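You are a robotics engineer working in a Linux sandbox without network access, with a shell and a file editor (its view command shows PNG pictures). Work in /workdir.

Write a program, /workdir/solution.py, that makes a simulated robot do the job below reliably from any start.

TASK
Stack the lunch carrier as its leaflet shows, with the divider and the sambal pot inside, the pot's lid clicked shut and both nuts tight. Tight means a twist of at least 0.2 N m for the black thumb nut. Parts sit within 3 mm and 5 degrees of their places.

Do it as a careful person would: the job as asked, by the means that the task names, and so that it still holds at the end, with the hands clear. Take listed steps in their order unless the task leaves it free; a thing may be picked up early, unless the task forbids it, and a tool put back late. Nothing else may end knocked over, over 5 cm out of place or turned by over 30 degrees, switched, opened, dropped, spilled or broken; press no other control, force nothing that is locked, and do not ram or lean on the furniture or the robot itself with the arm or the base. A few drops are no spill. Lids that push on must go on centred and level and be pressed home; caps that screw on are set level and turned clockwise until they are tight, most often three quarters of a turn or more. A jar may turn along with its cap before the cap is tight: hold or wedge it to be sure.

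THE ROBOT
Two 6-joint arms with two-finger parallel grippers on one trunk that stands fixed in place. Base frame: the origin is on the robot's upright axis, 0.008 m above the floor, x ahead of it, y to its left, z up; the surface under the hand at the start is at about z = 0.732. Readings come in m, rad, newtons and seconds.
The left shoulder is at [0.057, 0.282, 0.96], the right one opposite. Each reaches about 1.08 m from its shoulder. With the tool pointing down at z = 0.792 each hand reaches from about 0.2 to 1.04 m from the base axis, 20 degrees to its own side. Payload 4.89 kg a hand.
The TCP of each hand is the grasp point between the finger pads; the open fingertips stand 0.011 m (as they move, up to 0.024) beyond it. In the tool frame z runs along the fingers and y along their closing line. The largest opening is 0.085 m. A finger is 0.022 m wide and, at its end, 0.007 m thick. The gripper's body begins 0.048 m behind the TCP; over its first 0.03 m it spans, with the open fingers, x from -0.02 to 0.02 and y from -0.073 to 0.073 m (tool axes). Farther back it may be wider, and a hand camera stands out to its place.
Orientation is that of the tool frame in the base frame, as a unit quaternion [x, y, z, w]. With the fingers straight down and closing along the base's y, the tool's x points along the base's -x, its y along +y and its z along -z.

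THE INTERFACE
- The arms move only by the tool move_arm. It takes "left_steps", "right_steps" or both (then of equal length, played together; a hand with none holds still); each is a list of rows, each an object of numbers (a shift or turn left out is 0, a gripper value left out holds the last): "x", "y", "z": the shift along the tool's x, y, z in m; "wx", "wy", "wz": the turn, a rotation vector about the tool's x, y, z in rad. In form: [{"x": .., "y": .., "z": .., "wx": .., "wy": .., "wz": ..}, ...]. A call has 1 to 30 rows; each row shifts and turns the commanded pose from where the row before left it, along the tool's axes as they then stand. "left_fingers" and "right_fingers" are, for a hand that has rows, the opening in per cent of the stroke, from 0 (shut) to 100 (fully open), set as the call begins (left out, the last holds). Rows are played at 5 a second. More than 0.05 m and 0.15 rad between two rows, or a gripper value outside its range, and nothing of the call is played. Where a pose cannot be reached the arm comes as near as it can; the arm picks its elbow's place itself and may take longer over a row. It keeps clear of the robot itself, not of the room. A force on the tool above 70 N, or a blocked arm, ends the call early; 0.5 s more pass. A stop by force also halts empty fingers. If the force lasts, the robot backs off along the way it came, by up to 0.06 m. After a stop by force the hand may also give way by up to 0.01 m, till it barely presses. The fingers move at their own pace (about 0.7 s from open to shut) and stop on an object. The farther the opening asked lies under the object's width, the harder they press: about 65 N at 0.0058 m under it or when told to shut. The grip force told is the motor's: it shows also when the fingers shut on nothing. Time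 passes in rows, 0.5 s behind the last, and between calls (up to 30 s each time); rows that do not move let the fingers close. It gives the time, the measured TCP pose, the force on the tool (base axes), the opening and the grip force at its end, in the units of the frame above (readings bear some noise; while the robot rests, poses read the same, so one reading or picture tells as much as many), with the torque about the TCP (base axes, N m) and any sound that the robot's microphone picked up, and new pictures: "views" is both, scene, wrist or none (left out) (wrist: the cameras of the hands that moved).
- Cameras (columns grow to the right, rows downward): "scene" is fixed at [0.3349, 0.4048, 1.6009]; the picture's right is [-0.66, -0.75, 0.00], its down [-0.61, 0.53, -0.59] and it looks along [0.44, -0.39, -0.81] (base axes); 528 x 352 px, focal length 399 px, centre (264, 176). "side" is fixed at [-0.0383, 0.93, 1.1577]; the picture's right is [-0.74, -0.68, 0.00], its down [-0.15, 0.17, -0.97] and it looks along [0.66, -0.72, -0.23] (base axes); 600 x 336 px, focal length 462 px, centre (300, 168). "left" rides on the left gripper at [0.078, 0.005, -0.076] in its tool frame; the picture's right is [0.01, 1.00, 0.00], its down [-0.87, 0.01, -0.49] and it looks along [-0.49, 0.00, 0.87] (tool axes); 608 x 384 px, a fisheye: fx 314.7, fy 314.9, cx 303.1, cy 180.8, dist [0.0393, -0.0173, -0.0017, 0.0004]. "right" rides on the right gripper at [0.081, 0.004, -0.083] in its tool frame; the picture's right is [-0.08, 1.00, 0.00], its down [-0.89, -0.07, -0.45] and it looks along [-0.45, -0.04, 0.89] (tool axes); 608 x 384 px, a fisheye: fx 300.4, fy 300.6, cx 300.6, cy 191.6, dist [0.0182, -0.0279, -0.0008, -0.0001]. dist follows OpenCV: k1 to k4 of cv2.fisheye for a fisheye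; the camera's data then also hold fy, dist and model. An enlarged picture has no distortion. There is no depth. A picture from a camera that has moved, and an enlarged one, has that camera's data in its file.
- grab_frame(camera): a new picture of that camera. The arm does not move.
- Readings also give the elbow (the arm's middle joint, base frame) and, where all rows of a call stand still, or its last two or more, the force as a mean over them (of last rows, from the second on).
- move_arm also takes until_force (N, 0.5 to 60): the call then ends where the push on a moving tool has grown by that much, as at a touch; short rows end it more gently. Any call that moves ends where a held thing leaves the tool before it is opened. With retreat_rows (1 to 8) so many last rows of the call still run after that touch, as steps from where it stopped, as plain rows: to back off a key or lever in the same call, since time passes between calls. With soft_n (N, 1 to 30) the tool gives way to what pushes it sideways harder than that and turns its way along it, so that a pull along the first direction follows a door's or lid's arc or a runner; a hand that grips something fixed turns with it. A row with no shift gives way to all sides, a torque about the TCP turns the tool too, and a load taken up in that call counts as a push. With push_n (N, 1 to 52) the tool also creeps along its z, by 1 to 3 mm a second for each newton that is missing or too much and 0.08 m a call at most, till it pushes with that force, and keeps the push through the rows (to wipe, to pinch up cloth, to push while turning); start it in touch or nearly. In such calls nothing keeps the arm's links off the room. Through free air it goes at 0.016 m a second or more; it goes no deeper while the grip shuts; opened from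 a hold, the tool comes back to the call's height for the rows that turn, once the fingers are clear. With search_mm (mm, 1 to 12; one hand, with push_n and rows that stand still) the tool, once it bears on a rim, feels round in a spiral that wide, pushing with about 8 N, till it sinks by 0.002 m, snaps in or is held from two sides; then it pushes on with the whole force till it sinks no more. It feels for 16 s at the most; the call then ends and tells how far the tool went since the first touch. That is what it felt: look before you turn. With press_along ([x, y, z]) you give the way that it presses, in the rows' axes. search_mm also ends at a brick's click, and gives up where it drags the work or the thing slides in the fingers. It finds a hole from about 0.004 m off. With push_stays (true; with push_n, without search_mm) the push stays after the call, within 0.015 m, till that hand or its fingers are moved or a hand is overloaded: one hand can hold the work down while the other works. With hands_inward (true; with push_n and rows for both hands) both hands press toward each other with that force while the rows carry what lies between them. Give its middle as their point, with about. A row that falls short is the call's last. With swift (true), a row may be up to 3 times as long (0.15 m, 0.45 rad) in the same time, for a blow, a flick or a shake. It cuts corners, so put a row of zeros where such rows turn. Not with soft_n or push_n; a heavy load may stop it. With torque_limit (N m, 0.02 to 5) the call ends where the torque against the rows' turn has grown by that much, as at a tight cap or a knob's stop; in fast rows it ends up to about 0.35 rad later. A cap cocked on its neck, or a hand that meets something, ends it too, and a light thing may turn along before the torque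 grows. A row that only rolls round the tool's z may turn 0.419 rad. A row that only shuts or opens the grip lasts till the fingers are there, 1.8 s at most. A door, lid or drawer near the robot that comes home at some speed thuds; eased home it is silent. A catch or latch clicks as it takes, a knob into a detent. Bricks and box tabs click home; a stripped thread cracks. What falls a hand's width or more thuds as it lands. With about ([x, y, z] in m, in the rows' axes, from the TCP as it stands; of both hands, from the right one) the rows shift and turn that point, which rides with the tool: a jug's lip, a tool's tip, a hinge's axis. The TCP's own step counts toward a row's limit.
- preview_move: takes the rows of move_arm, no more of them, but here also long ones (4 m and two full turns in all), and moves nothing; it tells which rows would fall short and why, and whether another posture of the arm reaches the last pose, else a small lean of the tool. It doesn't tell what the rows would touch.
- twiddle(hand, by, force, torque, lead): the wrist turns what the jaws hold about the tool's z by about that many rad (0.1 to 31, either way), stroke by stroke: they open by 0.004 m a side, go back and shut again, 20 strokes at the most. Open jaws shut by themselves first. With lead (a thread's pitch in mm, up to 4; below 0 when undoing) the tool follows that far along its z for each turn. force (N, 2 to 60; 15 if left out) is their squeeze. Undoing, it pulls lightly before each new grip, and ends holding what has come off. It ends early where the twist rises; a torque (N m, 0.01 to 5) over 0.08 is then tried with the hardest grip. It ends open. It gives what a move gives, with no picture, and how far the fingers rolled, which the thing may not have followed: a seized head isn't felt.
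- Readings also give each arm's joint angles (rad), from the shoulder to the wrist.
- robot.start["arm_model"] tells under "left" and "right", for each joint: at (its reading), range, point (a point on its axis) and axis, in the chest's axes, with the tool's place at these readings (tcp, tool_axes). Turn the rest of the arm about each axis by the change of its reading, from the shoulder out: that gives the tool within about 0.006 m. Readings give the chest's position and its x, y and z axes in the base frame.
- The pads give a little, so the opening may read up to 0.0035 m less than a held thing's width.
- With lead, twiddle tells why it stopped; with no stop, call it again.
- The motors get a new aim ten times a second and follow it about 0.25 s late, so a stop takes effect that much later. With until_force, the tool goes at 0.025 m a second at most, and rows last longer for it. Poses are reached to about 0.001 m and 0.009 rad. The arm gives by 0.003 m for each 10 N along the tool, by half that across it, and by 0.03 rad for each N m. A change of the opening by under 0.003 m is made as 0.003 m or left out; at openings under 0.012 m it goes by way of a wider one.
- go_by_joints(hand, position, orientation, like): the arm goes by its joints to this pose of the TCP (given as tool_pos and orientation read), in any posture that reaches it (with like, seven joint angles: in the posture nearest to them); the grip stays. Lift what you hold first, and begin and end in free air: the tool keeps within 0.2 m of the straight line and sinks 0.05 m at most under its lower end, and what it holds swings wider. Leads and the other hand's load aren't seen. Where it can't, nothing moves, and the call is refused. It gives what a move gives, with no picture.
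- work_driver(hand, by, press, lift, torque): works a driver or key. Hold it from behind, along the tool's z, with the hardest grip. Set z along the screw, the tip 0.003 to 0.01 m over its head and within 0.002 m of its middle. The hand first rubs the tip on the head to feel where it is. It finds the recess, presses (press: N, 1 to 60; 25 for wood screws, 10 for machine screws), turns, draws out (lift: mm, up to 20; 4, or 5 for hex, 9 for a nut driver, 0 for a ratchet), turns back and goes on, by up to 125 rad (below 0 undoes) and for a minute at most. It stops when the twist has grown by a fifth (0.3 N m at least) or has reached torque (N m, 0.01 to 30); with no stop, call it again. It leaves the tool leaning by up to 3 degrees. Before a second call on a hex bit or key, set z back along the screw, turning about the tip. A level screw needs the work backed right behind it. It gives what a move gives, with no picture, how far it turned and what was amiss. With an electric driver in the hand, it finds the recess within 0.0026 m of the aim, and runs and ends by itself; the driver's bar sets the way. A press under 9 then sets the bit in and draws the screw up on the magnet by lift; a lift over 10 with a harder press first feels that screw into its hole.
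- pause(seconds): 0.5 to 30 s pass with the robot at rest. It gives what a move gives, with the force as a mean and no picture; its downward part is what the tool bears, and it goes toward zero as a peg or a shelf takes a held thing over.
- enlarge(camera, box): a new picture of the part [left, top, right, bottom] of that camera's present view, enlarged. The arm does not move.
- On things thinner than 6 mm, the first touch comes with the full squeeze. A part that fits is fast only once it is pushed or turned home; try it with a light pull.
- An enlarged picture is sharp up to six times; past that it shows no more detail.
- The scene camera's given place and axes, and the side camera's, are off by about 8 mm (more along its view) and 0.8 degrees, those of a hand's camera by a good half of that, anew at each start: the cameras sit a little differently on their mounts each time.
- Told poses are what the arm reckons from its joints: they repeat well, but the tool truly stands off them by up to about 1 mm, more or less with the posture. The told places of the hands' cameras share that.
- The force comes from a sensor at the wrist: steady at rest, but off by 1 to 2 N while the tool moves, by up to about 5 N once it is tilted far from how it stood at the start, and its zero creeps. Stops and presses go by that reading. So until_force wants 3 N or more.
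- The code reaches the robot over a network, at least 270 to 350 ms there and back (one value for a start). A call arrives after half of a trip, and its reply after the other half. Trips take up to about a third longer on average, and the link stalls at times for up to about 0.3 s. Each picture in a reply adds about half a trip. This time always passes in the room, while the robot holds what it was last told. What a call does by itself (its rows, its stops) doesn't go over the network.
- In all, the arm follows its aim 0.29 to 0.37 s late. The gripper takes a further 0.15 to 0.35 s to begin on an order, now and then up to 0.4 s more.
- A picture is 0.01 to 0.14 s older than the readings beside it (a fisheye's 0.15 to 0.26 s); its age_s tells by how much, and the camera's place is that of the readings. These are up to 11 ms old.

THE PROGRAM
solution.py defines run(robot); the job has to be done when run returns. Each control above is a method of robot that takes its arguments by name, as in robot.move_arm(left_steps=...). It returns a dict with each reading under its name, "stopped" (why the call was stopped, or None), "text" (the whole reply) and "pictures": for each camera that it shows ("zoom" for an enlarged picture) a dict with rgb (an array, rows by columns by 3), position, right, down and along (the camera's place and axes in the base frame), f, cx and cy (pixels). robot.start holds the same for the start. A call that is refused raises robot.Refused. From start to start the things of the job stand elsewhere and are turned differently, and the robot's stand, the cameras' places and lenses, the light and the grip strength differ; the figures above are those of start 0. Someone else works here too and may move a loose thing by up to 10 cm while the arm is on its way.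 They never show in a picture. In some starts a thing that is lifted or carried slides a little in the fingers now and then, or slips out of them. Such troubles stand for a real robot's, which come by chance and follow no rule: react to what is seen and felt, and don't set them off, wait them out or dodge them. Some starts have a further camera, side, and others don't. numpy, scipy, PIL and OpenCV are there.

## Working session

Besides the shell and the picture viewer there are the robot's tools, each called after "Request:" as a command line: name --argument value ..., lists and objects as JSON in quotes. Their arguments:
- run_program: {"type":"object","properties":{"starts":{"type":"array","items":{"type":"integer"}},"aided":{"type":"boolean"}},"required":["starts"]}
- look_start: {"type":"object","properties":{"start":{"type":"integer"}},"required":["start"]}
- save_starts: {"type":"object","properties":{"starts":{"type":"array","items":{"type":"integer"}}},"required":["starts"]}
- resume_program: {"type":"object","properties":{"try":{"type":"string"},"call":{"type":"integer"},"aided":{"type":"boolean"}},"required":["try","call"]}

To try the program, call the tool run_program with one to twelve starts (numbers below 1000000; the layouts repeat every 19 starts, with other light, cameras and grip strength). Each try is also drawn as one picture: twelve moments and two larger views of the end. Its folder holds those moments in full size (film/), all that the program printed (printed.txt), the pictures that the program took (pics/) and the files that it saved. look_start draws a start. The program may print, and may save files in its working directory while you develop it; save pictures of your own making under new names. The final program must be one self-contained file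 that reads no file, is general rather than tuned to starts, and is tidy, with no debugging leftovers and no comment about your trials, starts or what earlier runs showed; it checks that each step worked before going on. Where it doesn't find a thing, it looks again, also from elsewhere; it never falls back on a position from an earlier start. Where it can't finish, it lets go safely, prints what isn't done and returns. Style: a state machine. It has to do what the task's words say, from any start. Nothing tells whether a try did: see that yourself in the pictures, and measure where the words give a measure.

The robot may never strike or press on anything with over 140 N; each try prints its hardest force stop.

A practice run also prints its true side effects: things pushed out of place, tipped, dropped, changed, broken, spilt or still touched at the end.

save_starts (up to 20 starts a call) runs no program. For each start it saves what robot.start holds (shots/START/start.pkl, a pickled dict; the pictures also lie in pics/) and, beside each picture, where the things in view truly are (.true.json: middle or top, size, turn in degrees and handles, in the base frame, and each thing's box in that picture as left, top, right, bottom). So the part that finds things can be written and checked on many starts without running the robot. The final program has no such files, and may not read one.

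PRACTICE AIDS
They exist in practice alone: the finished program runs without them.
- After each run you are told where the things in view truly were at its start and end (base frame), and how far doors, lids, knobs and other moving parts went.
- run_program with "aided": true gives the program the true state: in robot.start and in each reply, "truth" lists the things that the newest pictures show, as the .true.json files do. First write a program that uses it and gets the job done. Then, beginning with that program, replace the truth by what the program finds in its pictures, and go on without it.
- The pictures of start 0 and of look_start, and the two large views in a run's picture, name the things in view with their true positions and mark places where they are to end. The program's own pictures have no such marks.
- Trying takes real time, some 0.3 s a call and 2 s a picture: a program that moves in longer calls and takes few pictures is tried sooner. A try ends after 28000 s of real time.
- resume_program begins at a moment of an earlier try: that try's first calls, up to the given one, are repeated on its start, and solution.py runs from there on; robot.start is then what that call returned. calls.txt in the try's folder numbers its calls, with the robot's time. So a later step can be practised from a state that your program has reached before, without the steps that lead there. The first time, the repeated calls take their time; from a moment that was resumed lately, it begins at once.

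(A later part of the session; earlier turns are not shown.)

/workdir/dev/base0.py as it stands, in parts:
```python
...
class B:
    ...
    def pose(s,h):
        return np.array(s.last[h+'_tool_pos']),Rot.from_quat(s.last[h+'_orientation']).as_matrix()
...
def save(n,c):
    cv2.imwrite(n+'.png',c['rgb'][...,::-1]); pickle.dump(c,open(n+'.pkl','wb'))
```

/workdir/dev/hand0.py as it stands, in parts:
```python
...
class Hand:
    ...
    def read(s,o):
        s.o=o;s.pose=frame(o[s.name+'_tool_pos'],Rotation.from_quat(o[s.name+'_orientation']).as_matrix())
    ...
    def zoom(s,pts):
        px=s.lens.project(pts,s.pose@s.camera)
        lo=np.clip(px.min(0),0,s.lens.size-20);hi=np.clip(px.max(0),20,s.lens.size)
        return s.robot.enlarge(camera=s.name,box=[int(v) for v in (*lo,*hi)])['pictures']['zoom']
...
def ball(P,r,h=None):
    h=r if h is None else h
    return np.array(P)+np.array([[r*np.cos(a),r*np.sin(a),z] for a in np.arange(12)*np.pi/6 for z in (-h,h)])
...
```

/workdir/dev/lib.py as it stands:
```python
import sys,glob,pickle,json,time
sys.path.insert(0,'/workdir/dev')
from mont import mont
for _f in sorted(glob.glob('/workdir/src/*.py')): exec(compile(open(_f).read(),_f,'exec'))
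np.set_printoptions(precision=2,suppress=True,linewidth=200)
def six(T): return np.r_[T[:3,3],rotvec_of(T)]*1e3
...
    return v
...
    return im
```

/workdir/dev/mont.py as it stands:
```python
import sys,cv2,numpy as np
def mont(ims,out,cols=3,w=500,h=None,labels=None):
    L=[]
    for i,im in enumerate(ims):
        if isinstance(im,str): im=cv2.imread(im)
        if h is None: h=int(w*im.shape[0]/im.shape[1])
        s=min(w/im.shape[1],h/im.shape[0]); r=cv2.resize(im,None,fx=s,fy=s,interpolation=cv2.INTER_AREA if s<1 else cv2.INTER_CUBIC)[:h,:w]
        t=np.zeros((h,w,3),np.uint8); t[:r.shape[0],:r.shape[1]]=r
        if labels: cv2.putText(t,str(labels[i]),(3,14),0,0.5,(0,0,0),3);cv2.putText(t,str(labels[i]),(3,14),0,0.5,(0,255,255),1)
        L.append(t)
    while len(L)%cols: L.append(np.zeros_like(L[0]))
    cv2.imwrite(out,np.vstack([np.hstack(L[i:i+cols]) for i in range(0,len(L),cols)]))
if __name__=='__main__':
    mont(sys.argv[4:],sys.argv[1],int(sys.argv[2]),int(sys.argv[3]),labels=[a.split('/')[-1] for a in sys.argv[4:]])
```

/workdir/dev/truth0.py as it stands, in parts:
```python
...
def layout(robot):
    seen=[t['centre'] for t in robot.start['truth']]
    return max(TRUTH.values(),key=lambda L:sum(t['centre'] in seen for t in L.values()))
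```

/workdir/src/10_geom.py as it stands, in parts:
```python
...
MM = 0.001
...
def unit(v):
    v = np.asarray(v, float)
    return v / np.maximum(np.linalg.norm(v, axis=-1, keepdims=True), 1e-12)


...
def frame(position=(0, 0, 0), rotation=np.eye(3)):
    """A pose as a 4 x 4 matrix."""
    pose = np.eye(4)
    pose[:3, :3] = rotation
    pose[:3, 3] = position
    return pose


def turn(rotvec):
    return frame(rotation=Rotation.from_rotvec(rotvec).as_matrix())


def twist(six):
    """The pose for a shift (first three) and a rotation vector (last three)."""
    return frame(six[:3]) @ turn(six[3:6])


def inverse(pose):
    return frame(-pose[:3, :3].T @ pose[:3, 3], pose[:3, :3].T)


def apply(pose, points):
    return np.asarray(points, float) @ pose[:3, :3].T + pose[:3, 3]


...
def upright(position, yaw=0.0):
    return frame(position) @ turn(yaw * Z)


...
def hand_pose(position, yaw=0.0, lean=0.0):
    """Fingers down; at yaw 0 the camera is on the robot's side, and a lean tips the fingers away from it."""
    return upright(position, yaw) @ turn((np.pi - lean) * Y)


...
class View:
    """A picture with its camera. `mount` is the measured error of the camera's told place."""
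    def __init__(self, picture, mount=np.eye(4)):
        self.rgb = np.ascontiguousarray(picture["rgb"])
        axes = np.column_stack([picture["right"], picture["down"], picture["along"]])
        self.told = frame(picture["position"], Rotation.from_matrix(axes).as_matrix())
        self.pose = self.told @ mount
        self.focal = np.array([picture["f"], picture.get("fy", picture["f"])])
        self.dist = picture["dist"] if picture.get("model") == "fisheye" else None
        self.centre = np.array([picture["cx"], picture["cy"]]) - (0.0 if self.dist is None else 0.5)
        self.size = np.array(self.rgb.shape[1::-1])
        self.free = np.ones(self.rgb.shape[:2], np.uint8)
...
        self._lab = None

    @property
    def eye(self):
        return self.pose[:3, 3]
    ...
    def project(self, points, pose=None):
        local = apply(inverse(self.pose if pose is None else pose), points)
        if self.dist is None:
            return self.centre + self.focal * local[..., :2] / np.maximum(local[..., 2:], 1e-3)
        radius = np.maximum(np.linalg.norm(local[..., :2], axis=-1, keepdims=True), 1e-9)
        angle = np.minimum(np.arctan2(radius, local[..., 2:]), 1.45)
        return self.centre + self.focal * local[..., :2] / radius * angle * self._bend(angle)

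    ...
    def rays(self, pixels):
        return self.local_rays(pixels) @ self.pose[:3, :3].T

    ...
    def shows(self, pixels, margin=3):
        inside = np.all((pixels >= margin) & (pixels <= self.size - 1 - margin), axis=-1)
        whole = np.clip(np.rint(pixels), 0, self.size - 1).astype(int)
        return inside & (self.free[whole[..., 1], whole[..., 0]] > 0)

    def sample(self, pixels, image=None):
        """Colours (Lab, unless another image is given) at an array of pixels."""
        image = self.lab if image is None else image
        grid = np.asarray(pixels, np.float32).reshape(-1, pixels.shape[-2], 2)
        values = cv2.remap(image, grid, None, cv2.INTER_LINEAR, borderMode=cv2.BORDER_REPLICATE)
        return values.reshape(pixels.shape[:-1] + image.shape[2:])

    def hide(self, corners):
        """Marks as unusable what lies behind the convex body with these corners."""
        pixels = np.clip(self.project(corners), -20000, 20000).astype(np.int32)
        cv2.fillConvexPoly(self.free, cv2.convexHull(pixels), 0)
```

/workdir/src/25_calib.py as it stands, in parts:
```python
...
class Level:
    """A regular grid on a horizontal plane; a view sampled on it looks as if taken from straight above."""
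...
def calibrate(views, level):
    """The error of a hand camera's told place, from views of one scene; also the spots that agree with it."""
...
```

```bash
cd /workdir; cat > src/20_solids.py <<'E'

# ---------------------------------------------------------------- solids (sizes in mm)

class Solid:
    """A piece of a part. Its edges are rows of point, tangent and weight."""

    def __init__(self, at=(0, 0, 0), rotvec=(0, 0, 0), spacing=3.0):
        self.pose = frame(at) @ turn(rotvec)
        self.back = inverse(self.pose)
        self.spacing = spacing

    def line(self, start, end, weight):
        start, end = np.asarray(start, float), np.asarray(end, float)
        count = max(1, round(np.linalg.norm(end - start) / self.spacing))
        share = (np.arange(count)[:, None] + 0.5) / count
        return np.hstack([start + share * (end - start), np.tile([*unit(end - start), weight], (count, 1))])

    def edges(self, eye):
        rows = np.vstack([np.zeros((0, 7))] + self.own_edges(apply(self.back, eye)))
        rows = rows[rows[:, 6] > 0]
        return np.hstack([apply(self.pose, rows[:, :3]), rows[:, 3:6] @ self.pose[:3, :3].T, rows[:, 6:]])

    def covers(self, points, eye):
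        points = apply(self.back, points)
        return self.own_covers(points, unit(apply(self.back, eye) - points))

    def corners(self):
        return apply(self.pose, self.own_corners())


class Turned(Solid):
    """A body of revolution; its profile is rows of radius, height and the weight of that circle."""

    def __init__(self, profile, flank=1.0, **placing):
        super().__init__(**placing)
        self.profile, self.flank = np.array(profile, float), flank
        self.circles = [self.circle(*row) for row in self.profile if row[0] > 0]

    def circle(self, radius, z, weight):
        count = max(12, 4 * round(np.pi * radius / 2 / self.spacing))
        angle = (np.arange(count) + 0.5) * 2 * np.pi / count
        cos, sin, one = np.cos(angle), np.sin(angle), np.ones(count)
        return np.column_stack([radius * cos, radius * sin, z * one, -sin, cos, 0 * one, weight * one])

    def own_edges(self, eye):
        rows = list(self.circles)
        away, bearing = np.hypot(eye[0], eye[1]), np.arctan2(eye[1], eye[0])
        for (r0, z0, _), (r1, z1, _) in zip(self.profile, self.profile[1:]):
            if r0 == r1 and z1 - z0 > 4 and away > 1.3 * r0:
                for angle in bearing + np.array([-1, 1]) * np.arccos(r0 / away):
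                    foot = [r0 * np.cos(angle), r0 * np.sin(angle)]
                    rows.append(self.line(foot + [z0], foot + [z1], self.flank))
        return rows

    def own_covers(self, points, rays):
        hit = np.zeros(len(points), bool)
        for (r0, z0, _), (r1, z1, _) in zip(self.profile, self.profile[1:]):
            if z0 == z1:
                way = (z0 - points[:, 2]) / (rays[:, 2] + 1e-12)
                radius = np.linalg.norm(points[:, :2] + way[:, None] * rays[:, :2], axis=1)
                hit |= (way > 0.2) & ((radius - r0) * (radius - r1) <= 0)
                continue
            slope = (r1 - r0) / (z1 - z0)
            here, growth = r0 + slope * (points[:, 2] - z0), slope * rays[:, 2]
            a = np.sum(rays[:, :2] ** 2, axis=1) - growth ** 2 + 1e-12
            b = np.sum(rays[:, :2] * points[:, :2], axis=1) - here * growth
            root = b ** 2 - a * (np.sum(points[:, :2] ** 2, axis=1) - here ** 2)
            for sign in (-1, 1):
                way = (sign * np.sqrt(np.abs(root)) - b) / a
                z = points[:, 2] + way * rays[:, 2]
                hit |= (root > 0) & (way > 0.2) & ((z - z0) * (z - z1) <= 0)
        return hit

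    def own_corners(self):
        radius, heights = self.profile[:, 0].max(), self.profile[:, 1]
        return [[radius * np.cos(a), radius * np.sin(a), z]
                for a in np.arange(16) * np.pi / 8 for z in (heights.min(), heights.max())]


class Block(Solid):
    """A box; its edges are its own twelve, or the lines (start, end, weight) that are given."""

    def __init__(self, low, high, weight=1.0, lines=None, **placing):
        super().__init__(**placing)
        self.low, self.high = np.minimum(low, high), np.maximum(low, high)
        if lines is None:
            corners = self.own_corners()
            lines = [(a, b, weight) for i, a in enumerate(corners) for b in corners[:i] if np.sum(a != b) == 1]
        self.lines = [self.line(*line) for line in lines]

    def own_edges(self, eye):
        return self.lines

    def own_covers(self, points, rays):
        ways = (np.array([self.low, self.high])[:, None] - points) / (rays + 1e-12)
        return ways.max(axis=0).min(axis=1) > np.maximum(ways.min(axis=0).max(axis=1), 0) + 0.2

    def own_corners(self):
        return np.array([np.where([i & 1, i & 2, i & 4], self.high, self.low) for i in range(8)], float)


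class Body:
    """Solids at a pose, and the factor by which they are larger than their drawn sizes."""

    def __init__(self, solids, pose, scale=1.0):
        self.solids, self.pose, self.scale = solids, pose, scale
        self.match = 0.0

    @property
    def position(self):
        return self.pose[:3, 3]

    def point(self, local):
        return apply(self.pose, np.asarray(local, float) * MM * self.scale)

    def local(self, points):
        return apply(inverse(self.pose), points) / (MM * self.scale)

    def corners(self):
        return self.point(np.vstack([solid.corners() for solid in self.solids]))

    def covers(self, points, eye):
        points, eye = self.local(points), self.local(eye)
        return np.any([solid.covers(points, eye) for solid in self.solids], axis=0)

    def outline(self, view):
        """The edges that a view can see: points in space, their pixels, normals in the picture and weights."""
        rows = np.vstack([solid.edges(self.local(view.eye)) for solid in self.solids])
        points = self.point(rows[:, :3])
        pixels = view.project(points)
        seen = view.shows(pixels)
        for body in [self] + view.screens:
            seen &= ~body.covers(points, view.eye)
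        along = unit(view.project(self.point(rows[:, :3] + 0.1 * rows[:, 3:6])) - pixels)
        return points[seen], pixels[seen], (along[:, ::-1] * [1, -1])[seen], rows[seen, 6]


# ---------------------------------------------------------------- fitting solids to pictures

def edge_marks(view, pixels, normals, reach, keep=5):
    """The strongest colour edges within `reach` pixels along each normal: their offsets and strengths."""
    step = max(0.75, reach / 22)
    offsets = np.arange(-np.ceil(reach / step) - 2, np.ceil(reach / step) + 3) * step
    line = pixels[:, None] + offsets[:, None] * normals[:, None]
    along = (normals[:, ::-1] * [1, -1])[:, None]
    colours = np.mean([view.sample(line + k * along) for k in (-2.4, -1.2, 0, 1.2, 2.4)], axis=0)
    change = np.linalg.norm(colours[:, 2:] - colours[:, :-2], axis=2) / (0.4 + colours[:, 1:-1, 0] / 80)
    left, middle, right = change[:, :-2], change[:, 1:-1], change[:, 2:]
    peak = np.where((middle > left) & (middle >= right) & view.shows(line[:, 2:-2], 1), middle, 0)
    place = offsets[2:-2] + step * np.clip((right - left) / (2 * (2 * middle - left - right) + 1e-9), -0.5, 0.5)
    best = np.argsort(-peak, axis=1)[:, :keep]
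    peak = np.maximum(np.take_along_axis(peak, best, 1) - 1.0, 0)
    return np.take_along_axis(place, best, 1), peak / (peak + 4.0)


def edge_equations(body, views, reach):
    """Per edge point: how it moves with the pose, the scale and each view's drift, and the edges near it (m)."""
    slopes, offsets, strengths, weights, grain = [], [], [], [], []
    for index, view in enumerate(views):
        points, pixels, normals, weight = body.outline(view)
        if len(points) < 8:
            continue
        push = np.column_stack([np.sum((view.project(points + 1e-4 * axis) - pixels) * normals, axis=1) / 1e-4
                                for axis in body.pose[:3, :3].T])
        pixel = 1 / np.linalg.norm(push, axis=1)
        push, lever = unit(push), apply(inverse(body.pose), points)
        drift = np.zeros((len(points), 2 * len(views)))
        drift[:, 2 * index:2 * index + 2] = normals
        offset, strength = edge_marks(view, pixels, normals, max(reach / np.median(pixel), 3))
        slopes.append(np.column_stack([push, np.cross(lever, push), np.sum(lever * push, axis=1), drift]))
        offsets.append(offset * pixel[:, None])
        strengths.append(strength)
        weights.append(weight)
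        grain.append(pixel)
    return [np.concatenate(rows) for rows in (slopes, offsets, strengths, weights, grain)] if slopes else None


def fit(guess, views, spread, reach=4 * MM, drift=0.15 * MM):
    """The body near `guess` whose edges lie best on those in the views.

    `spread` tells how far it may be expected to shift, turn (its own axes) and grow; `match` of the result is
    the share of its edges that were found."""
    body = Body(guess.solids, guess.pose, guess.scale)
    stiffness = 1 / (np.r_[spread, np.full(2 * len(views), drift)] + 1e-7) ** 2
    state = np.zeros(len(stiffness))
    for width in np.geomspace(reach, 0.7 * MM, 4):
        equations = edge_equations(body, views, width + 0.5 * MM)
        if equations is None:
            body.match = 0.0
            break
        slopes, offsets, strengths, weights, grain = equations
        finest = np.maximum(0.5 * grain, 0.15 * MM)
        move = np.r_[np.zeros(7), state[7:]]
        state[7:] = 0
        for share in (0.7, 0.6, 0.5, 0.4, 0.33, 0.27, 0.22):
            blur = np.maximum(share * width, finest)
            pull = strengths * np.exp(-0.5 * ((offsets - (slopes @ move)[:, None]) / blur[:, None]) ** 2)
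            total = pull.sum(axis=1) + 1e-9
            trust = weights * total / (total + 0.3) / (2 * blur) ** 2
            move = np.linalg.solve((slopes.T * trust) @ slopes + np.diag(stiffness),
                                   (slopes.T * trust) @ (np.sum(pull * offsets, axis=1) / total) - stiffness * state)
        state += move
        body.pose, body.scale = body.pose @ twist(move), body.scale * (1 + move[6])
        near = np.exp(-0.5 * ((offsets - (slopes @ move)[:, None]) / (1.5 * finest[:, None])) ** 2)
        body.match = np.average(np.max(near * np.minimum(2 * strengths, 1), axis=1), weights=weights)
    return body


def leeway(shift, rise, tilt, yaw, growth=0.0):
    """A `spread` for fit: shift and rise in mm, tilt and yaw in rad."""
    return np.array([shift * MM, shift * MM, rise * MM, tilt, tilt, yaw, growth])

E
python3 - <<'E'
s=open('/workdir/src/10_geom.py').read()
s=s.replace("        self._lab = None\n\n    @property\n    def eye","        self.screens = []\n        self._lab = None\n\n    @property\n    def eye")
open('/workdir/src/10_geom.py','w').write(s)
E
cat > src/22_hand_shape.py <<'E'

# ---------------------------------------------------------------- the gripper's shape (tool axes)

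FULL_OPENING = 0.0853
PAD = dict(rubber=1.3, thick=7.5, length=37.5, half=11.0, corner=1.3, tip=0.0)


def fingertip(opening):
    """How far the fingertips stand beyond the TCP at this opening."""
    return np.sqrt(0.05715 ** 2 - (opening / 2 - 0.0055) ** 2) - 0.0324


def pad_solids(opening):
    tip, solids = fingertip(opening) / MM + PAD["tip"], []
    heel, half, corner = tip - PAD["length"], PAD["half"], PAD["corner"]
    for side in (-1, 1):
        face, seam, back = side * (opening / 2 / MM + np.array([0, PAD["rubber"], PAD["thick"]]))
        lines = [((half, y, heel + 1), (half, y, tip - 6), 1) for y in (seam, back)]
        lines += [((-half, face, heel + 1), (-half, face, tip - 6), 1),
                  ((-6, face, tip), (6, face, tip), 2),
                  ((half, seam, heel), (half, back, heel), 3),
                  ((half - corner, seam, tip - corner), (half - corner, back, tip - corner), 3)]
        solids.append(Block((-half, face, heel), (half, back, tip - 8), lines=lines, spacing=1.0))
    return solids


def hide_gripper(view, tool, opening):
    """Marks the picture's parts that a gripper covers."""
    tip, face = fingertip(opening) / MM, opening / 2 / MM
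    blocks = [Block((-38, -45, -48), (38, 45, -70))]
    for side in (-1, 1):
        blocks += [Block((-11.8, side * (face - 0.6), tip + 0.6), (11.8, side * (face + 8.5), tip - 40)),
                   Block((-10, side * (face + 7), tip - 8), (10, side * (face + 17), tip - 40)),
                   Block((-15, side * (face + 1), tip - 37), (17, side * (face + 26), tip - 50)),
                   Block((-20, side * min(face, 18), tip - 46), (21, side * max(face + 34, 55), -65))]
    for block in blocks:
        view.hide(apply(tool, block.corners() * MM))

E
cat >> dev/lib.py <<'E'
STARTS=[0]+list(range(20,38))
def data(s): return pickle.load(open(glob.glob(f'/workdir/runs/00[56]_start{s}/data.pkl')[0],'rb'))
def mkview(d,M=np.eye(4),hide=True):
    v=View(d['pic'],M)
    if hide: hide_gripper(v,d['tool'],d['opening'])
    return v
def draw(view,bodies,crop=True,gamma=.7,size=608,pad=15,mask=False):
    im=(255*(view.rgb[...,::-1]/255)**gamma).astype(np.uint8)
    if mask: im[view.free==0,2]=160
    P=[b.outline(view)[1] for b in bodies]; lo=np.zeros(2);hi=view.size-1.
    if crop and sum(map(len,P)): A=np.vstack(P);lo=A.min(0)-pad;hi=A.max(0)+pad
    k=size/max(hi-lo)
    im=cv2.warpAffine(im,np.array([[k,0,-k*lo[0]],[0,k,-k*lo[1]]]),(size,size),flags=cv2.INTER_CUBIC)
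    for px,c in zip(P,[(0,255,0),(255,0,255),(0,0,255),(255,255,0)]*5):
        for p in (px-lo)*k: cv2.circle(im,(int(p[0]*16),int(p[1]*16)),10,c,-1,cv2.LINE_AA,4)
    return im
E
cat > /tmp/a.py <<'E'
exec(open('/workdir/dev/lib.py').read())
out={};ims=[];F=[]
for s in STARTS:
    T,D=data(s); g=np.array(T['green tin']['centre']); lv=Level(g-.3,g+.3,.75,.0007)
    for h in('left','right'):
        V=[mkview(d) for d in D if d['hand']==h and d['tag'] in ('spin','cal','green tin','finger','leaf')]
        M,sp=calibrate(V,lv); out[s,h]=M
        F+=[(s,h,d) for d in D if d['hand']==h and d['tag'].startswith('finger')]
pickle.dump(out,open('dev/sift_mounts.pkl','wb'));pickle.dump(F,open('dev/fingers.pkl','wb'))
print(np.mean([six(m) for m in out.values()],0),np.std([six(m) for m in out.values()],0))
for s,h,d in F[:8]:
    v=mkview(d,out[s,h],False); b=fit(Body(pad_solids(d['opening']),d['tool']),[v],leeway(3,3,.003,.003))
    print(s,h,d['opening'],six(inverse(d['tool'])@b.pose),round(b.match,2)); hide_gripper(v,d['tool'],d['opening']); m=v.free.copy(); v.free[:]=1; ims.append(draw(v,[b],gamma=.5))
mont(ims[2:5],'/tmp/m1.png',3,608)
E
python3 /tmp/a.py
```

```text
[ 0.26  0.57  0.41 -0.69 -1.27 -0.21] [2.7  2.98 5.69 4.63 5.91 3.85]
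0 left 0.0853 [ 0.53 -0.14  0.15  0.91 -1.43  0.26] 0.77
0 left 0.026 [ 0.47  0.08  0.12  1.05 -2.01  1.05] 0.72
0 right 0.0853 [ 0.45  0.86  1.2   0.79 -1.8   1.31] 0.75
0 right 0.0256 [ 0.41  0.84  0.86  0.25 -2.63  1.02] 0.74
20 left 0.0851 [-0.12 -0.13 -0.35  0.06 -2.82  1.52] 0.82
20 left 0.0259 [ 0.81 -0.26 -1.09 -1.91 -5.83  2.35] 0.74
20 right 0.0851 [-0.1  -0.47 -1.82 -1.41 -5.82  0.17] 0.76
20 right 0.0255 [ 0.52 -0.28 -2.92 -0.62 -7.44  0.08] 0.75
```

View /tmp/m1.png

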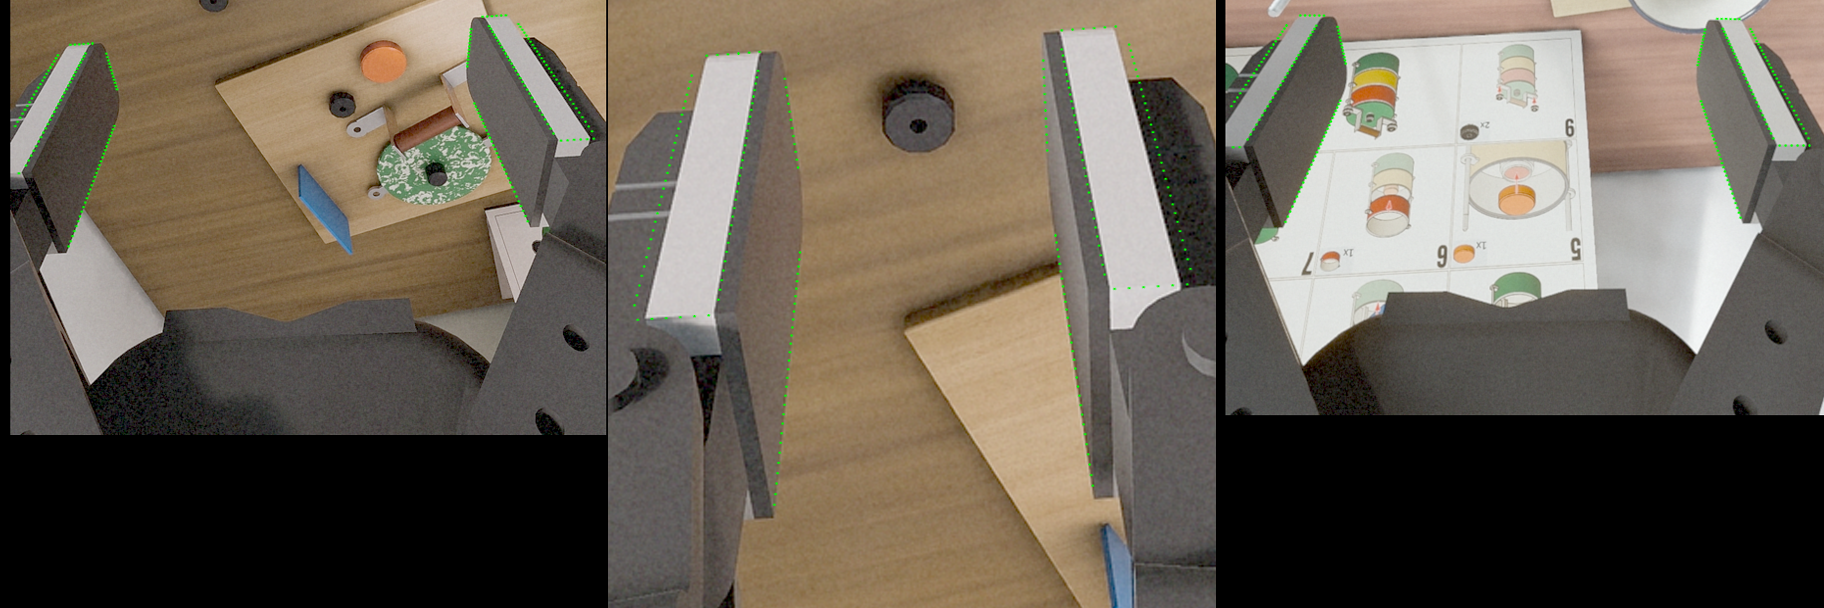

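```bash
cd /workdir; cat >> dev/lib.py <<'E'
def sharp(b,views,w=.2e-3):
    e=edge_equations(b,views,1e-3)
    if e is None: return 0
    return np.average(np.max(e[2]*np.exp(-.5*(e[1]/np.maximum(w,.5*e[4][:,None]))**2),1),weights=e[3])
def learn(dims,make,items,keys,steps=(.4,.25,.12),reach=1.2e-3,drift=.15e-3):
    """items: [body,views,spread,arg]; coordinate search of dims with refits"""
    def score(keep=False):
        t=0
        for it in items:
            b=fit(Body(make(*it[3:]),it[0].pose,it[0].scale),it[1],it[2],reach,drift); t+=b.match
            if keep: it[0]=b
        return t/len(items)
    best=score(True)
    for st in steps:
        for k in keys:
            v=dims[k]; f={0:score()}
            for i in (-1,1): dims[k]=v+i*st; f[i]=score()
            while True:
                i=max(f,key=f.get)
                if (i-1 in f and i+1 in f) or abs(i)>5: break
                j=i+np.sign(i); dims[k]=v+j*st; f[j]=score()
            d=(f[i+1]-f[i-1])/(2*(2*f[i]-f[i-1]-f[i+1])+1e-9) if abs(i)<=5 else 0
            dims[k]=round(float(v+(i+d)*st),2); best=score(True)
        print(round(best,3),{k:dims[k] for k in keys},flush=True)
E
cat > /tmp/a.py <<'E'
exec(open('/workdir/dev/lib.py').read())
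cv2.setNumThreads(1)
out=pickle.load(open('dev/sift_mounts.pkl','rb'));F=pickle.load(open('dev/fingers.pkl','rb'))
tag=sys.argv[1]
PAD.update(thick=6.7,gap=0,splay=0)
def make(o):
    S=pad_solids(o+PAD['gap']*MM)
    for sg,b in zip((-1,1),S):
        c=np.array([0,sg*o*500,0]); b.pose=frame(c)@turn(X*sg*PAD['splay']/37)@frame(-c); b.back=inverse(b.pose)
    return S
items=[];tools=[]
for s,h,d in F:
    if d['tag']!=tag: continue
    v=mkview(d,out[s,h],False); o=.0853 if tag=='finger' else .0257
    items.append([fit(Body(make(o),d['tool']),[v],leeway(3,3,.001,.001)),[v],leeway(3,3,.00002,.00002),o]); tools.append(d['tool'])
for it,t in zip(items,tools): it[0].pose=frame(it[0].position,t[:3,:3])
learn(PAD,make,items,['thick','rubber','gap','splay','length','corner','half'],(.25,.15,.1))
A=np.array([np.r_[six(inverse(t)@it[0].pose)[:3],it[0].match] for it,t in zip(items,tools)]);print(tag,np.median(A,0),A.std(0),A.min(0)); np.save('/tmp/'+tag,A)
E
python3 /tmp/a.py finger > /tmp/o1 & python3 /tmp/a.py finger2 >/tmp/o2; wait; cat /tmp/o1 /tmp/o2; python3 -c "
import numpy as np; d=np.load('/tmp/finger.npy')-np.load('/tmp/finger2.npy'); print(d.mean(0),d.std(0))"
```

```text
0.95 {'thick': 6.56, 'rubber': 1.37, 'gap': 0.32, 'splay': 0.13, 'length': 37.33, 'corner': 1.4, 'half': 11.02}
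0.955 {'thick': 6.62, 'rubber': 1.37, 'gap': 0.25, 'splay': 0.1, 'length': 37.43, 'corner': 1.42, 'half': 11.0}
0.956 {'thick': 6.61, 'rubber': 1.37, 'gap': 0.22, 'splay': 0.06, 'length': 37.45, 'corner': 1.44, 'half': 10.99}
finger [-0.06  0.1   0.17  0.96] [0.33 0.43 0.5  0.03] [-0.77 -0.95 -0.98  0.85]
0.928 {'thick': 6.52, 'rubber': 1.43, 'gap': 0.02, 'splay': 0.06, 'length': 37.11, 'corner': 1.3, 'half': 11.06}
0.931 {'thick': 6.57, 'rubber': 1.43, 'gap': 0.0, 'splay': 0.07, 'length': 37.09, 'corner': 1.3, 'half': 10.99}
0.931 {'thick': 6.57, 'rubber': 1.44, 'gap': -0.03, 'splay': 0.06, 'length': 37.08, 'corner': 1.31, 'half': 10.97}
finger2 [ 0.22  0.23 -0.92  0.94] [0.72 0.32 1.02 0.04] [-1.23 -0.58 -2.16  0.84]
[-0.29573072 -0.16311466  1.05704969  0.02480251] [0.6569211  0.27709754 0.78634627 0.04020061]
```

```bash
cd /workdir; sed -i 's/^PAD = .*/PAD = dict(rubber=1.37, thick=6.6, length=37.5, half=11.0, corner=1.42, tip=0.0)/; s/^FULL_OPENING = .*/FULL_OPENING = 0.0855/' src/22_hand_shape.py
cat src/10_geom.py dev/hand0.py dev/truth0.py > solution.py; cat >> solution.py <<'E'
def run(robot):
    T=layout(robot); L=Hand(robot,'left');R=Hand(robot,'right'); D=[]
    def rec(tag,h,P,r,hh): D.append(dict(tag=tag,hand=h.name,tool=h.pose.copy(),pic=h.zoom(ball(P,r,hh)),opening=h.o[h.name+'_opening']))
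    C=lambda n:np.array(T[n]['centre'])
    L.move(hand_pose((.52,.36,.95),-.8,.8));L.move(hand_pose((.52,.36,.795),-.8,.8))
    rec('yellow tin',L,C('yellow tin'),.085,.03)
    rec('yellow tin',L,C('yellow tin')+(-.047,-.038,0),.035,.03)
    L.move(hand_pose((.52,.36,1.0),0,0))
    R.move(hand_pose((.6,-.1,.95),.6,.8));R.move(hand_pose((.6,-.1,.795),.6,.8))
    rec('sambal pot',R,C('sambal pot'),.03,.02)
    rec('green tin',R,C('green tin'),.09,.1)
    rec('green tin',R,(.714,.032,.76),.035,.035)
    R.move(hand_pose((.6,-.1,.94),.6,.8))
    rec('green tin',R,(.714,.032,.895),.02,.02)
    R.move(hand_pose((.78,.04,.96),1.87,0))
    rec('green tin',R,(.766,.105,.76),.025,.025)
    rec('green tin',R,(.798,.001,.76),.025,.025)
    R.move(hand_pose((.68,-.3,.96),0.3,.8));R.move(hand_pose((.68,-.3,.795),0.3,.8))
    rec('orange lid',R,C('orange lid'),.03,.01)
    rec('nut0',R,C('nut0'),.025,.01)
    rec('nut1',R,C('nut1'),.025,.01)
    rec('carrying handle',R,C('carrying handle'),.09,.03)
    R.move(hand_pose((.7,-.2,.9),-.3,.8));R.move(hand_pose((.81,-.07,.86),-.4,.8));R.move(hand_pose((.81,-.07,.83),-.4,.8))
    rec('green lid',R,C('green lid'),.085,.02)
    R.move(hand_pose((.75,-.12,.92),-.3,.6))
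    R.move(hand_pose((.55,-.25,.9)))
    for f in (100,50,0):
        R.move(hand_pose((.55,-.25,.765)),fingers=f,still=5)
        o=R.move(hand_pose((.55,-.25,.735)),step=.001,still=0,until_force=3)
        print(o['text'] if f==100 else '',o['right_tool_pos'],o['right_force'],o['right_opening']) if f!=100 else print([l for l in o['text'].split('\n') if 'left' not in l and 'chest' not in l and 'joint' not in l])
    R.move(hand_pose((.55,-.25,.85)));print(R.pose[:3,3])
    pickle.dump((T,D),open('data.pkl','wb'))
E
```

```text
(no output)
```

Request:
run_program --starts '[0]' --aided true

```text
start 0: the program ran to its end; ended at 65 s after 34 calls; force stops 0; side effects: none; picture: runs/007_start0/film.png
truly, at the start (base frame, m): green tin middle [0.782, 0.053, 0.82], turned -163.0 degrees; blue divider middle [0.999, -0.291, 0.762], turned 117.0 degrees; yellow tin middle [0.63, 0.248, 0.77], turned -141.0 degrees; sambal pot middle [0.684, -0.034, 0.747], turned -163.0 degrees; red tin middle [0.842, 0.27, 0.77], turned -117.0 degrees; green lid middle [0.959, -0.171, 0.754], turned -59.0 degrees; carrying handle middle [0.862, -0.191, 0.768], turned 123.0 degrees; orange lid middle [0.812, -0.226, 0.747], turned 141.0 degrees; black thumb nut middle [0.86, -0.267, 0.749], turned -28.0 degrees; black thumb nut middle [0.73, -0.378, 0.739], turned 11.0 degrees; tin board middle [0.777, 0.281, 0.737], turned -93.0 degrees; lid board middle [0.916, -0.217, 0.743], turned -69.0 degrees; checked tea towel middle [0.735, 0.608, 0.754], its own corners [[0.698, 0.675, 0.733], [0.813, 0.686, 0.733], [0.746, 0.548, 0.733], [0.605, 0.562, 0.733]], 21% lying open
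truly, at the end (base frame, m): green tin middle [0.782, 0.053, 0.82], turned -163.0 degrees; blue divider middle [0.999, -0.291, 0.762], turned 117.0 degrees; yellow tin middle [0.63, 0.248, 0.77], turned -141.0 degrees; sambal pot middle [0.684, -0.034, 0.747], turned -163.0 degrees; red tin middle [0.842, 0.27, 0.77], turned -117.0 degrees; green lid middle [0.959, -0.171, 0.754], turned -59.0 degrees; carrying handle middle [0.862, -0.191, 0.768], turned 123.0 degrees; orange lid middle [0.812, -0.226, 0.747], turned 141.0 degrees; black thumb nut middle [0.86, -0.267, 0.749], turned -28.0 degrees; black thumb nut middle [0.73, -0.378, 0.739], turned 11.0 degrees; tin board middle [0.777, 0.281, 0.737], turned -93.0 degrees; lid board middle [0.916, -0.217, 0.743], turned -69.0 degrees; checked tea towel middle [0.735, 0.608, 0.754], its own corners [[0.698, 0.675, 0.733], [0.813, 0.686, 0.733], [0.746, 0.548, 0.733], [0.605, 0.562, 0.733]], 21% lying open
stopped stopped in row 25 (right hand): the force on the tool changed by as much as was asked; the commanded pose now lies on the row's line, as far along as the tool got
['time: 51.7', 'right_tool_pos: [0.5497, -0.2502, 0.7428]', 'right_orientation: [0.002, 1.0, 0.0, 0.0]', 'right_force: [-0.3, 0.2, 1.3]', 'right_wrist_torque: [-0.02, -0.03, 0.0]', 'right_opening: 0.0853', 'right_grasp_force: 0.3', 'right_elbow: [0.271, -0.3979, 1.328]', "stopped in row 25 (right hand): the force on the tool changed by as much as was asked; the commanded pose now lies on the row's line, as far along as the tool got"]
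stopped stopped in row 13 (right hand): the force on the tool changed by as much as was asked; the commanded pose now lies on the row's line, as far along as the tool got
 [0.5494, -0.2494, 0.7541] [0.3, 0.3, 0.8] 0.0428
stopped stopped in row 12 (right hand): the force on the tool changed by as much as was asked; the commanded pose now lies on the row's line, as far along as the tool got
 [0.5502, -0.2496, 0.7558] [0.5, 0.2, 0.6] 0.0
[ 0.5505 -0.2502  0.8505]
```

```bash
cd /workdir; cat > /tmp/a.py <<'E'
exec(open('/workdir/dev/lib.py').read())
T,D=pickle.load(open(sorted(glob.glob('runs/00*_start0/data.pkl'))[-1],'rb'))
mont([(255*(d['pic']['rgb'][::-1,::-1,::-1]/255)**.6).astype(np.uint8) for d in D if d['tag']!='nut0'],'/tmp/m1.png',4,480)
E
python3 /tmp/a.py
```

```text
(no output)
```

View /tmp/m1.png

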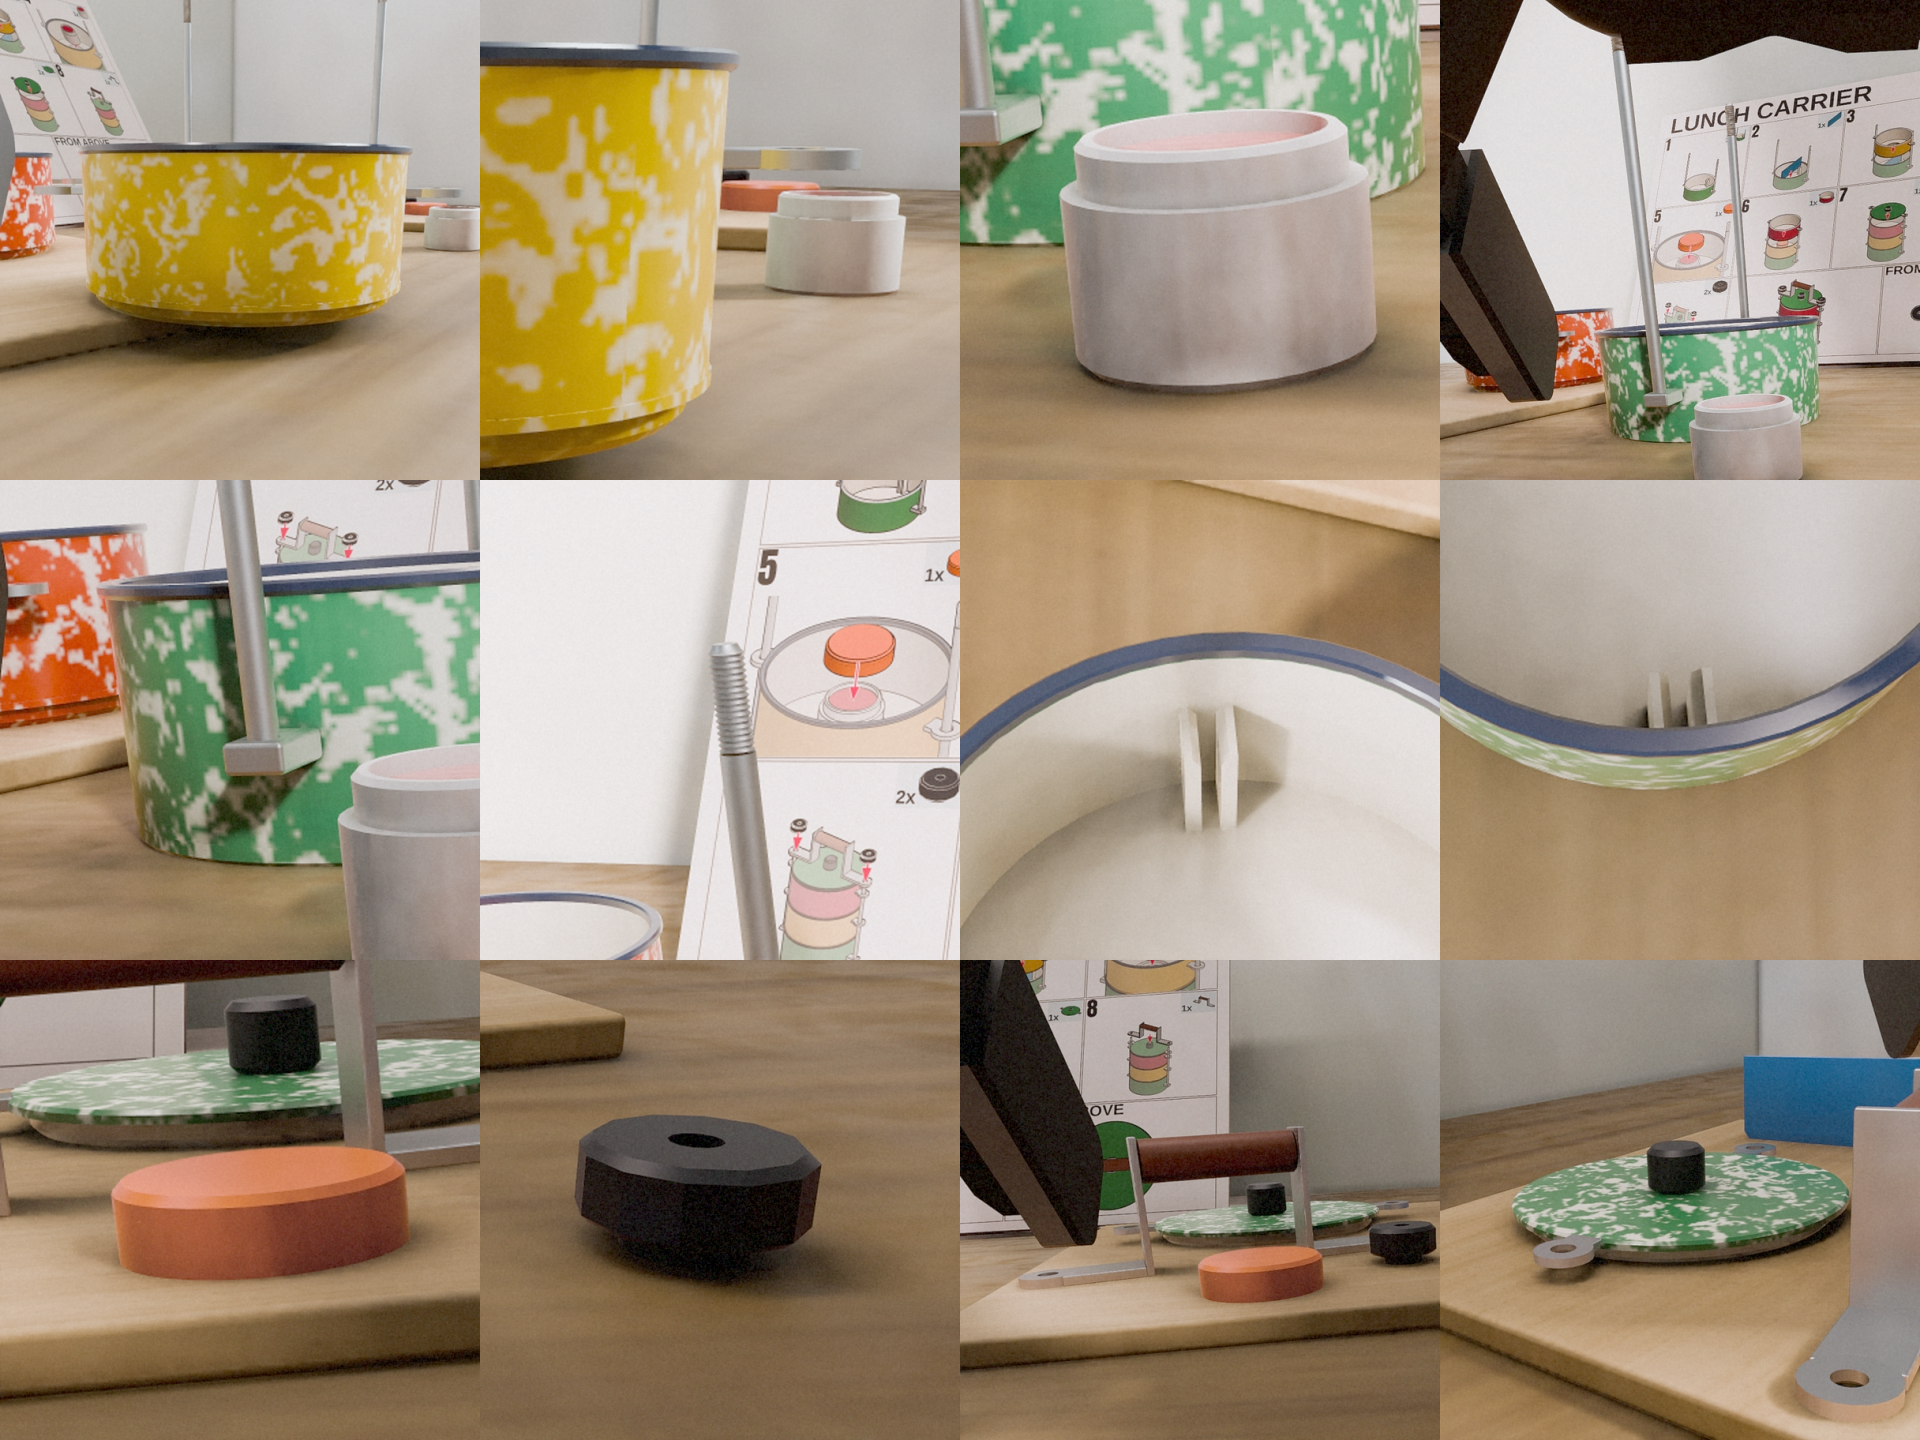

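```bash
cd /workdir
cat > dev/shapes_p.py <<'E'
DT=dict(wall=62.5,ro=63.8,ri=60,rt=2.5,h=58,foot=6,fr=58.5,lz=43,lt=3,hole=4.5,lo=10,span=75,neck=5,wi=60.2,floor=8,si=22.5,so=25,sh=13)
def lug(x,top,t,hole,lo,neck,inner):
    S=[]
    for s in (-1,1):
        S+=[Turned([(hole,top-t,1),(lo,top-t,1),(lo,top,1),(hole,top,1),(hole,top-t,0)],at=(s*x,0,0),spacing=1.5),
            Block((s*inner,-neck,top-t),(s*(x-hole-1),neck,top+.3),lines=[((s*inner,y,z),(s*(x-np.sqrt(lo**2-neck**2)),y,z),1) for y in (-neck,neck) for z in (top,top-t)],spacing=2)]
    return S
def bowl(d,z0):
    h=d['h']-z0; f=d['foot']-z0
    return Turned(([(0,0,0),(d['fr'],0,.3),(d['fr'],f,0)] if f else [(0,0,0)])+[(d['wall'],f,.3),(d['wall'],h-d['rt'],0),(d['ro'],h-d['rt'],1),(d['ro'],h,1),(d['ri'],h,1),(d['ri'],h-d['rt'],1),(d['wi'],h-d['rt'],0),(d['wi'],d['floor']-z0,.05),(0,d['floor']-z0,0)],flank=.5,spacing=4)
def tin(seat=0):
    d=DT; S=[bowl(d,0)]+lug(d['span'],d['lz'],d['lt'],d['hole'],d['lo'],d['neck'],62.5)
    if seat: S+=[Turned([(d['so'],d['floor'],.5),(d['so'],d['sh'],.5),(d['si'],d['sh'],.5),(d['si'],d['floor'],.5)])]
    return S
DC=dict(span=75,r=3,top=184.5,ch=1.2,tr=1.9,bz=26,bt=5,bw=6,bx=81.3,th=166,cf=6)
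def carrier():
    d=DC;S=[bowl({**DT,'foot':d['cf']},d['cf'])]
    for s in (-1,1):
        S+=[Turned([(d['r'],d['bz'],0),(d['r'],d['th'],.5),(d['r'],d['top']-d['ch'],.5),(d['tr'],d['top'],1),(0,d['top'],0)],at=(s*d['span'],0,0)),Block((s*62.5,-d['bw'],d['bz']-d['bt']),(s*d['bx'],d['bw'],d['bz']),.6)]
    return S
DL=dict(r=63.6,f=6,t=10,kr=10,kh=26,kc=1.5,lz=10,lt=3,hole=4.5,lo=10,span=75,neck=5,c=.8)
def lid():
    d=DL
    return [Turned([(0,0,0),(58.5,0,.1),(58.5,d['f'],0),(d['r'],d['f'],1),(d['r'],d['t']-d['c'],1),(d['r']-d['c'],d['t'],0),(0,d['t'],0)],spacing=4),
      Turned([(d['kr'],d['t']+.3,1),(d['kr'],d['kh']-d['kc'],.5),(d['kr']-d['kc'],d['kh'],1),(0,d['kh'],0)],spacing=1.5)]+lug(d['span'],d['lz'],d['lt'],d['hole'],d['lo'],d['neck'],63.6)
DH=dict(span=75,t=3,hole=4.5,lo=11.8,w=11,xi=39,xo=42,h=56,gr=10,gz=45,uw=11)
def handle():
    d=DH
    return lug(d['span'],d['t'],d['t'],d['hole'],d['lo'],min(d['w'],d['lo']-.01),d['xo'])+[Block((s*d['xi'],-d['uw'],0),(s*d['xo'],d['uw'],d['h'])) for s in (-1,1)]+[Turned([(d['gr'],-d['xi']+.05,1),(d['gr'],d['xi']-.05,1)],at=(0,0,d['gz']),rotvec=Y*np.pi/2)]
DP=dict(r=21,sh=24,nr=19,h=31,c=1,ri=16.3,fill=28.5,b=.8)
def pot():
    d=DP
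    return [Turned([(0,0,0),(d['r']-.8,0,0),(d['r'],d['b'],1),(d['r'],d['sh'],1),(d['nr'],d['sh'],.3),(d['nr'],d['h']-d['c'],1),(d['nr']-d['c'],d['h'],.5),(d['ri'],d['h'],1),(d['ri'],d['fill'],1),(0,d['fill'],0)],spacing=2)]
DO=dict(r=22.5,h=12,c=1.2,cz=1.2)
def cap():
    d=DO
    return [Turned([(0,0,0),(d['r'],0,1),(d['r'],d['h']-d['cz'],1),(d['r']-d['c'],d['h'],1),(0,d['h'],0)],spacing=1.5)]
DN=dict(r=13.8,h=15,c=1.3,cz=1.3,b=4.5,br=9,hole=3.2)
def nut():
    d=DN
    return [Turned([(0,0,0),(d['br'],0,.2),(d['br'],d['b'],0),(d['r'],d['b'],1),(d['r'],d['h']-d['cz'],1),(d['r']-d['c'],d['h'],1),(0,d['h'],0)],spacing=1.5),Turned([(d['hole'],d['h'],1)],spacing=.5)]
DD=dict(l=58.2,t=1.5,h=43)
def divider():
    d=DD; return [Block((-d['t'],-d['l'],0),(d['t'],d['l'],d['h']),spacing=2)]
SH={'yellow tin':(DT,lambda:tin(1)),'red tin':(DT,tin),'green tin':(DC,carrier),'green lid':(DL,lid),'carrying handle':(DH,handle),'sambal pot':(DP,pot),'orange lid':(DO,cap),'nut0':(DN,nut),'nut1':(DN,nut),'blue divider':(DD,divider)}
import os
for _n,_d in dict(DT=DT,DC=DC,DL=DL,DH=DH,DP=DP,DO=DO,DN=DN,DD=DD).items():
    if os.path.exists(f'/workdir/dev/{_n}.json'): _d.update(json.load(open(f'/workdir/dev/{_n}.json')))
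E
cat >> dev/lib.py <<'E'
def true_scale(T): return (T['red tin']['size'][0]+T['carrying handle']['size'][0]+sum(T['lid board']['size'][:2])+T['green tin']['size'][0]+T['green tin']['size'][2])/1.2635
def true_pose(T,n): return upright([*T[n]['centre'][:2],T[n]['foot_top_z'][0]+(.005 if T[n]['tilt'] else 0)],np.radians(T[n]['yaw']))
E
cat > /tmp/a.py <<'E'
exec(open('/workdir/dev/lib.py').read());exec(open('/workdir/dev/shapes_p.py').read())
TT=json.load(open('dev/truth.json'))
for n in SH: print(n,np.mean([np.array(T[n]['size'])/true_scale(T) for T in TT.values()],0)*1e3)
MO=pickle.load(open('dev/sift_mounts.pkl','rb'))
T,D=data(0);D2=pickle.load(open('runs/007_start0/data.pkl','rb'))[1]
ims=[]
for n,k in (('yellow tin',1),('green tin',1),('green lid',0),('carrying handle',0),('sambal pot',0),('nut1',0)):
    V2=[mkview(d,MO[0,d['hand']]) for d in D2 if d['tag']==n]
    V=[mkview(d,MO[0,d['hand']]) for d in D if d['tag']==n]+V2
    b=fit(Body(SH[n][1](),true_pose(T,n),true_scale(T)),V,leeway(2,2,.003,.02),3e-3,.4e-3);print(n,six(inverse(true_pose(T,n))@b.pose),round(b.match,2))
    ims.append(draw(V2[k],[b]))
mont(ims,'/tmp/m1.png',3,560)
E
python3 /tmp/a.py
```

```text
yellow tin [169.75 127.51  58.24]
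red tin [169.75 127.51  58.24]
green tin [162.8  127.51 184.7 ]
green lid [169.75 127.51  26.14]
carrying handle [173.73  23.    56.26]
sambal pot [42.24 42.24 31.16]
orange lid [45.33 45.33 12.13]
nut0 [28.18 28.18 15.11]
nut1 [28.18 28.18 15.11]
blue divider [  2.99 116.48  43.29]
yellow tin [-0.06  0.39 -1.22  0.19 -0.65  4.28] 0.61
green tin [ 0.36 -0.7   1.3   1.78  1.38  5.68] 0.69
green lid [-1.16  0.77 -2.85 -1.99  0.99 -5.43] 0.47
carrying handle [ 1.29 -0.39 -1.15  1.89  1.49 -6.4 ] 0.37
sambal pot [ 0.45 -0.77 -0.55 -1.24 -1.08 -0.01] 0.55
nut1 [ 0.44  1.69 -1.59 -0.11  1.59  0.01] 0.72
```

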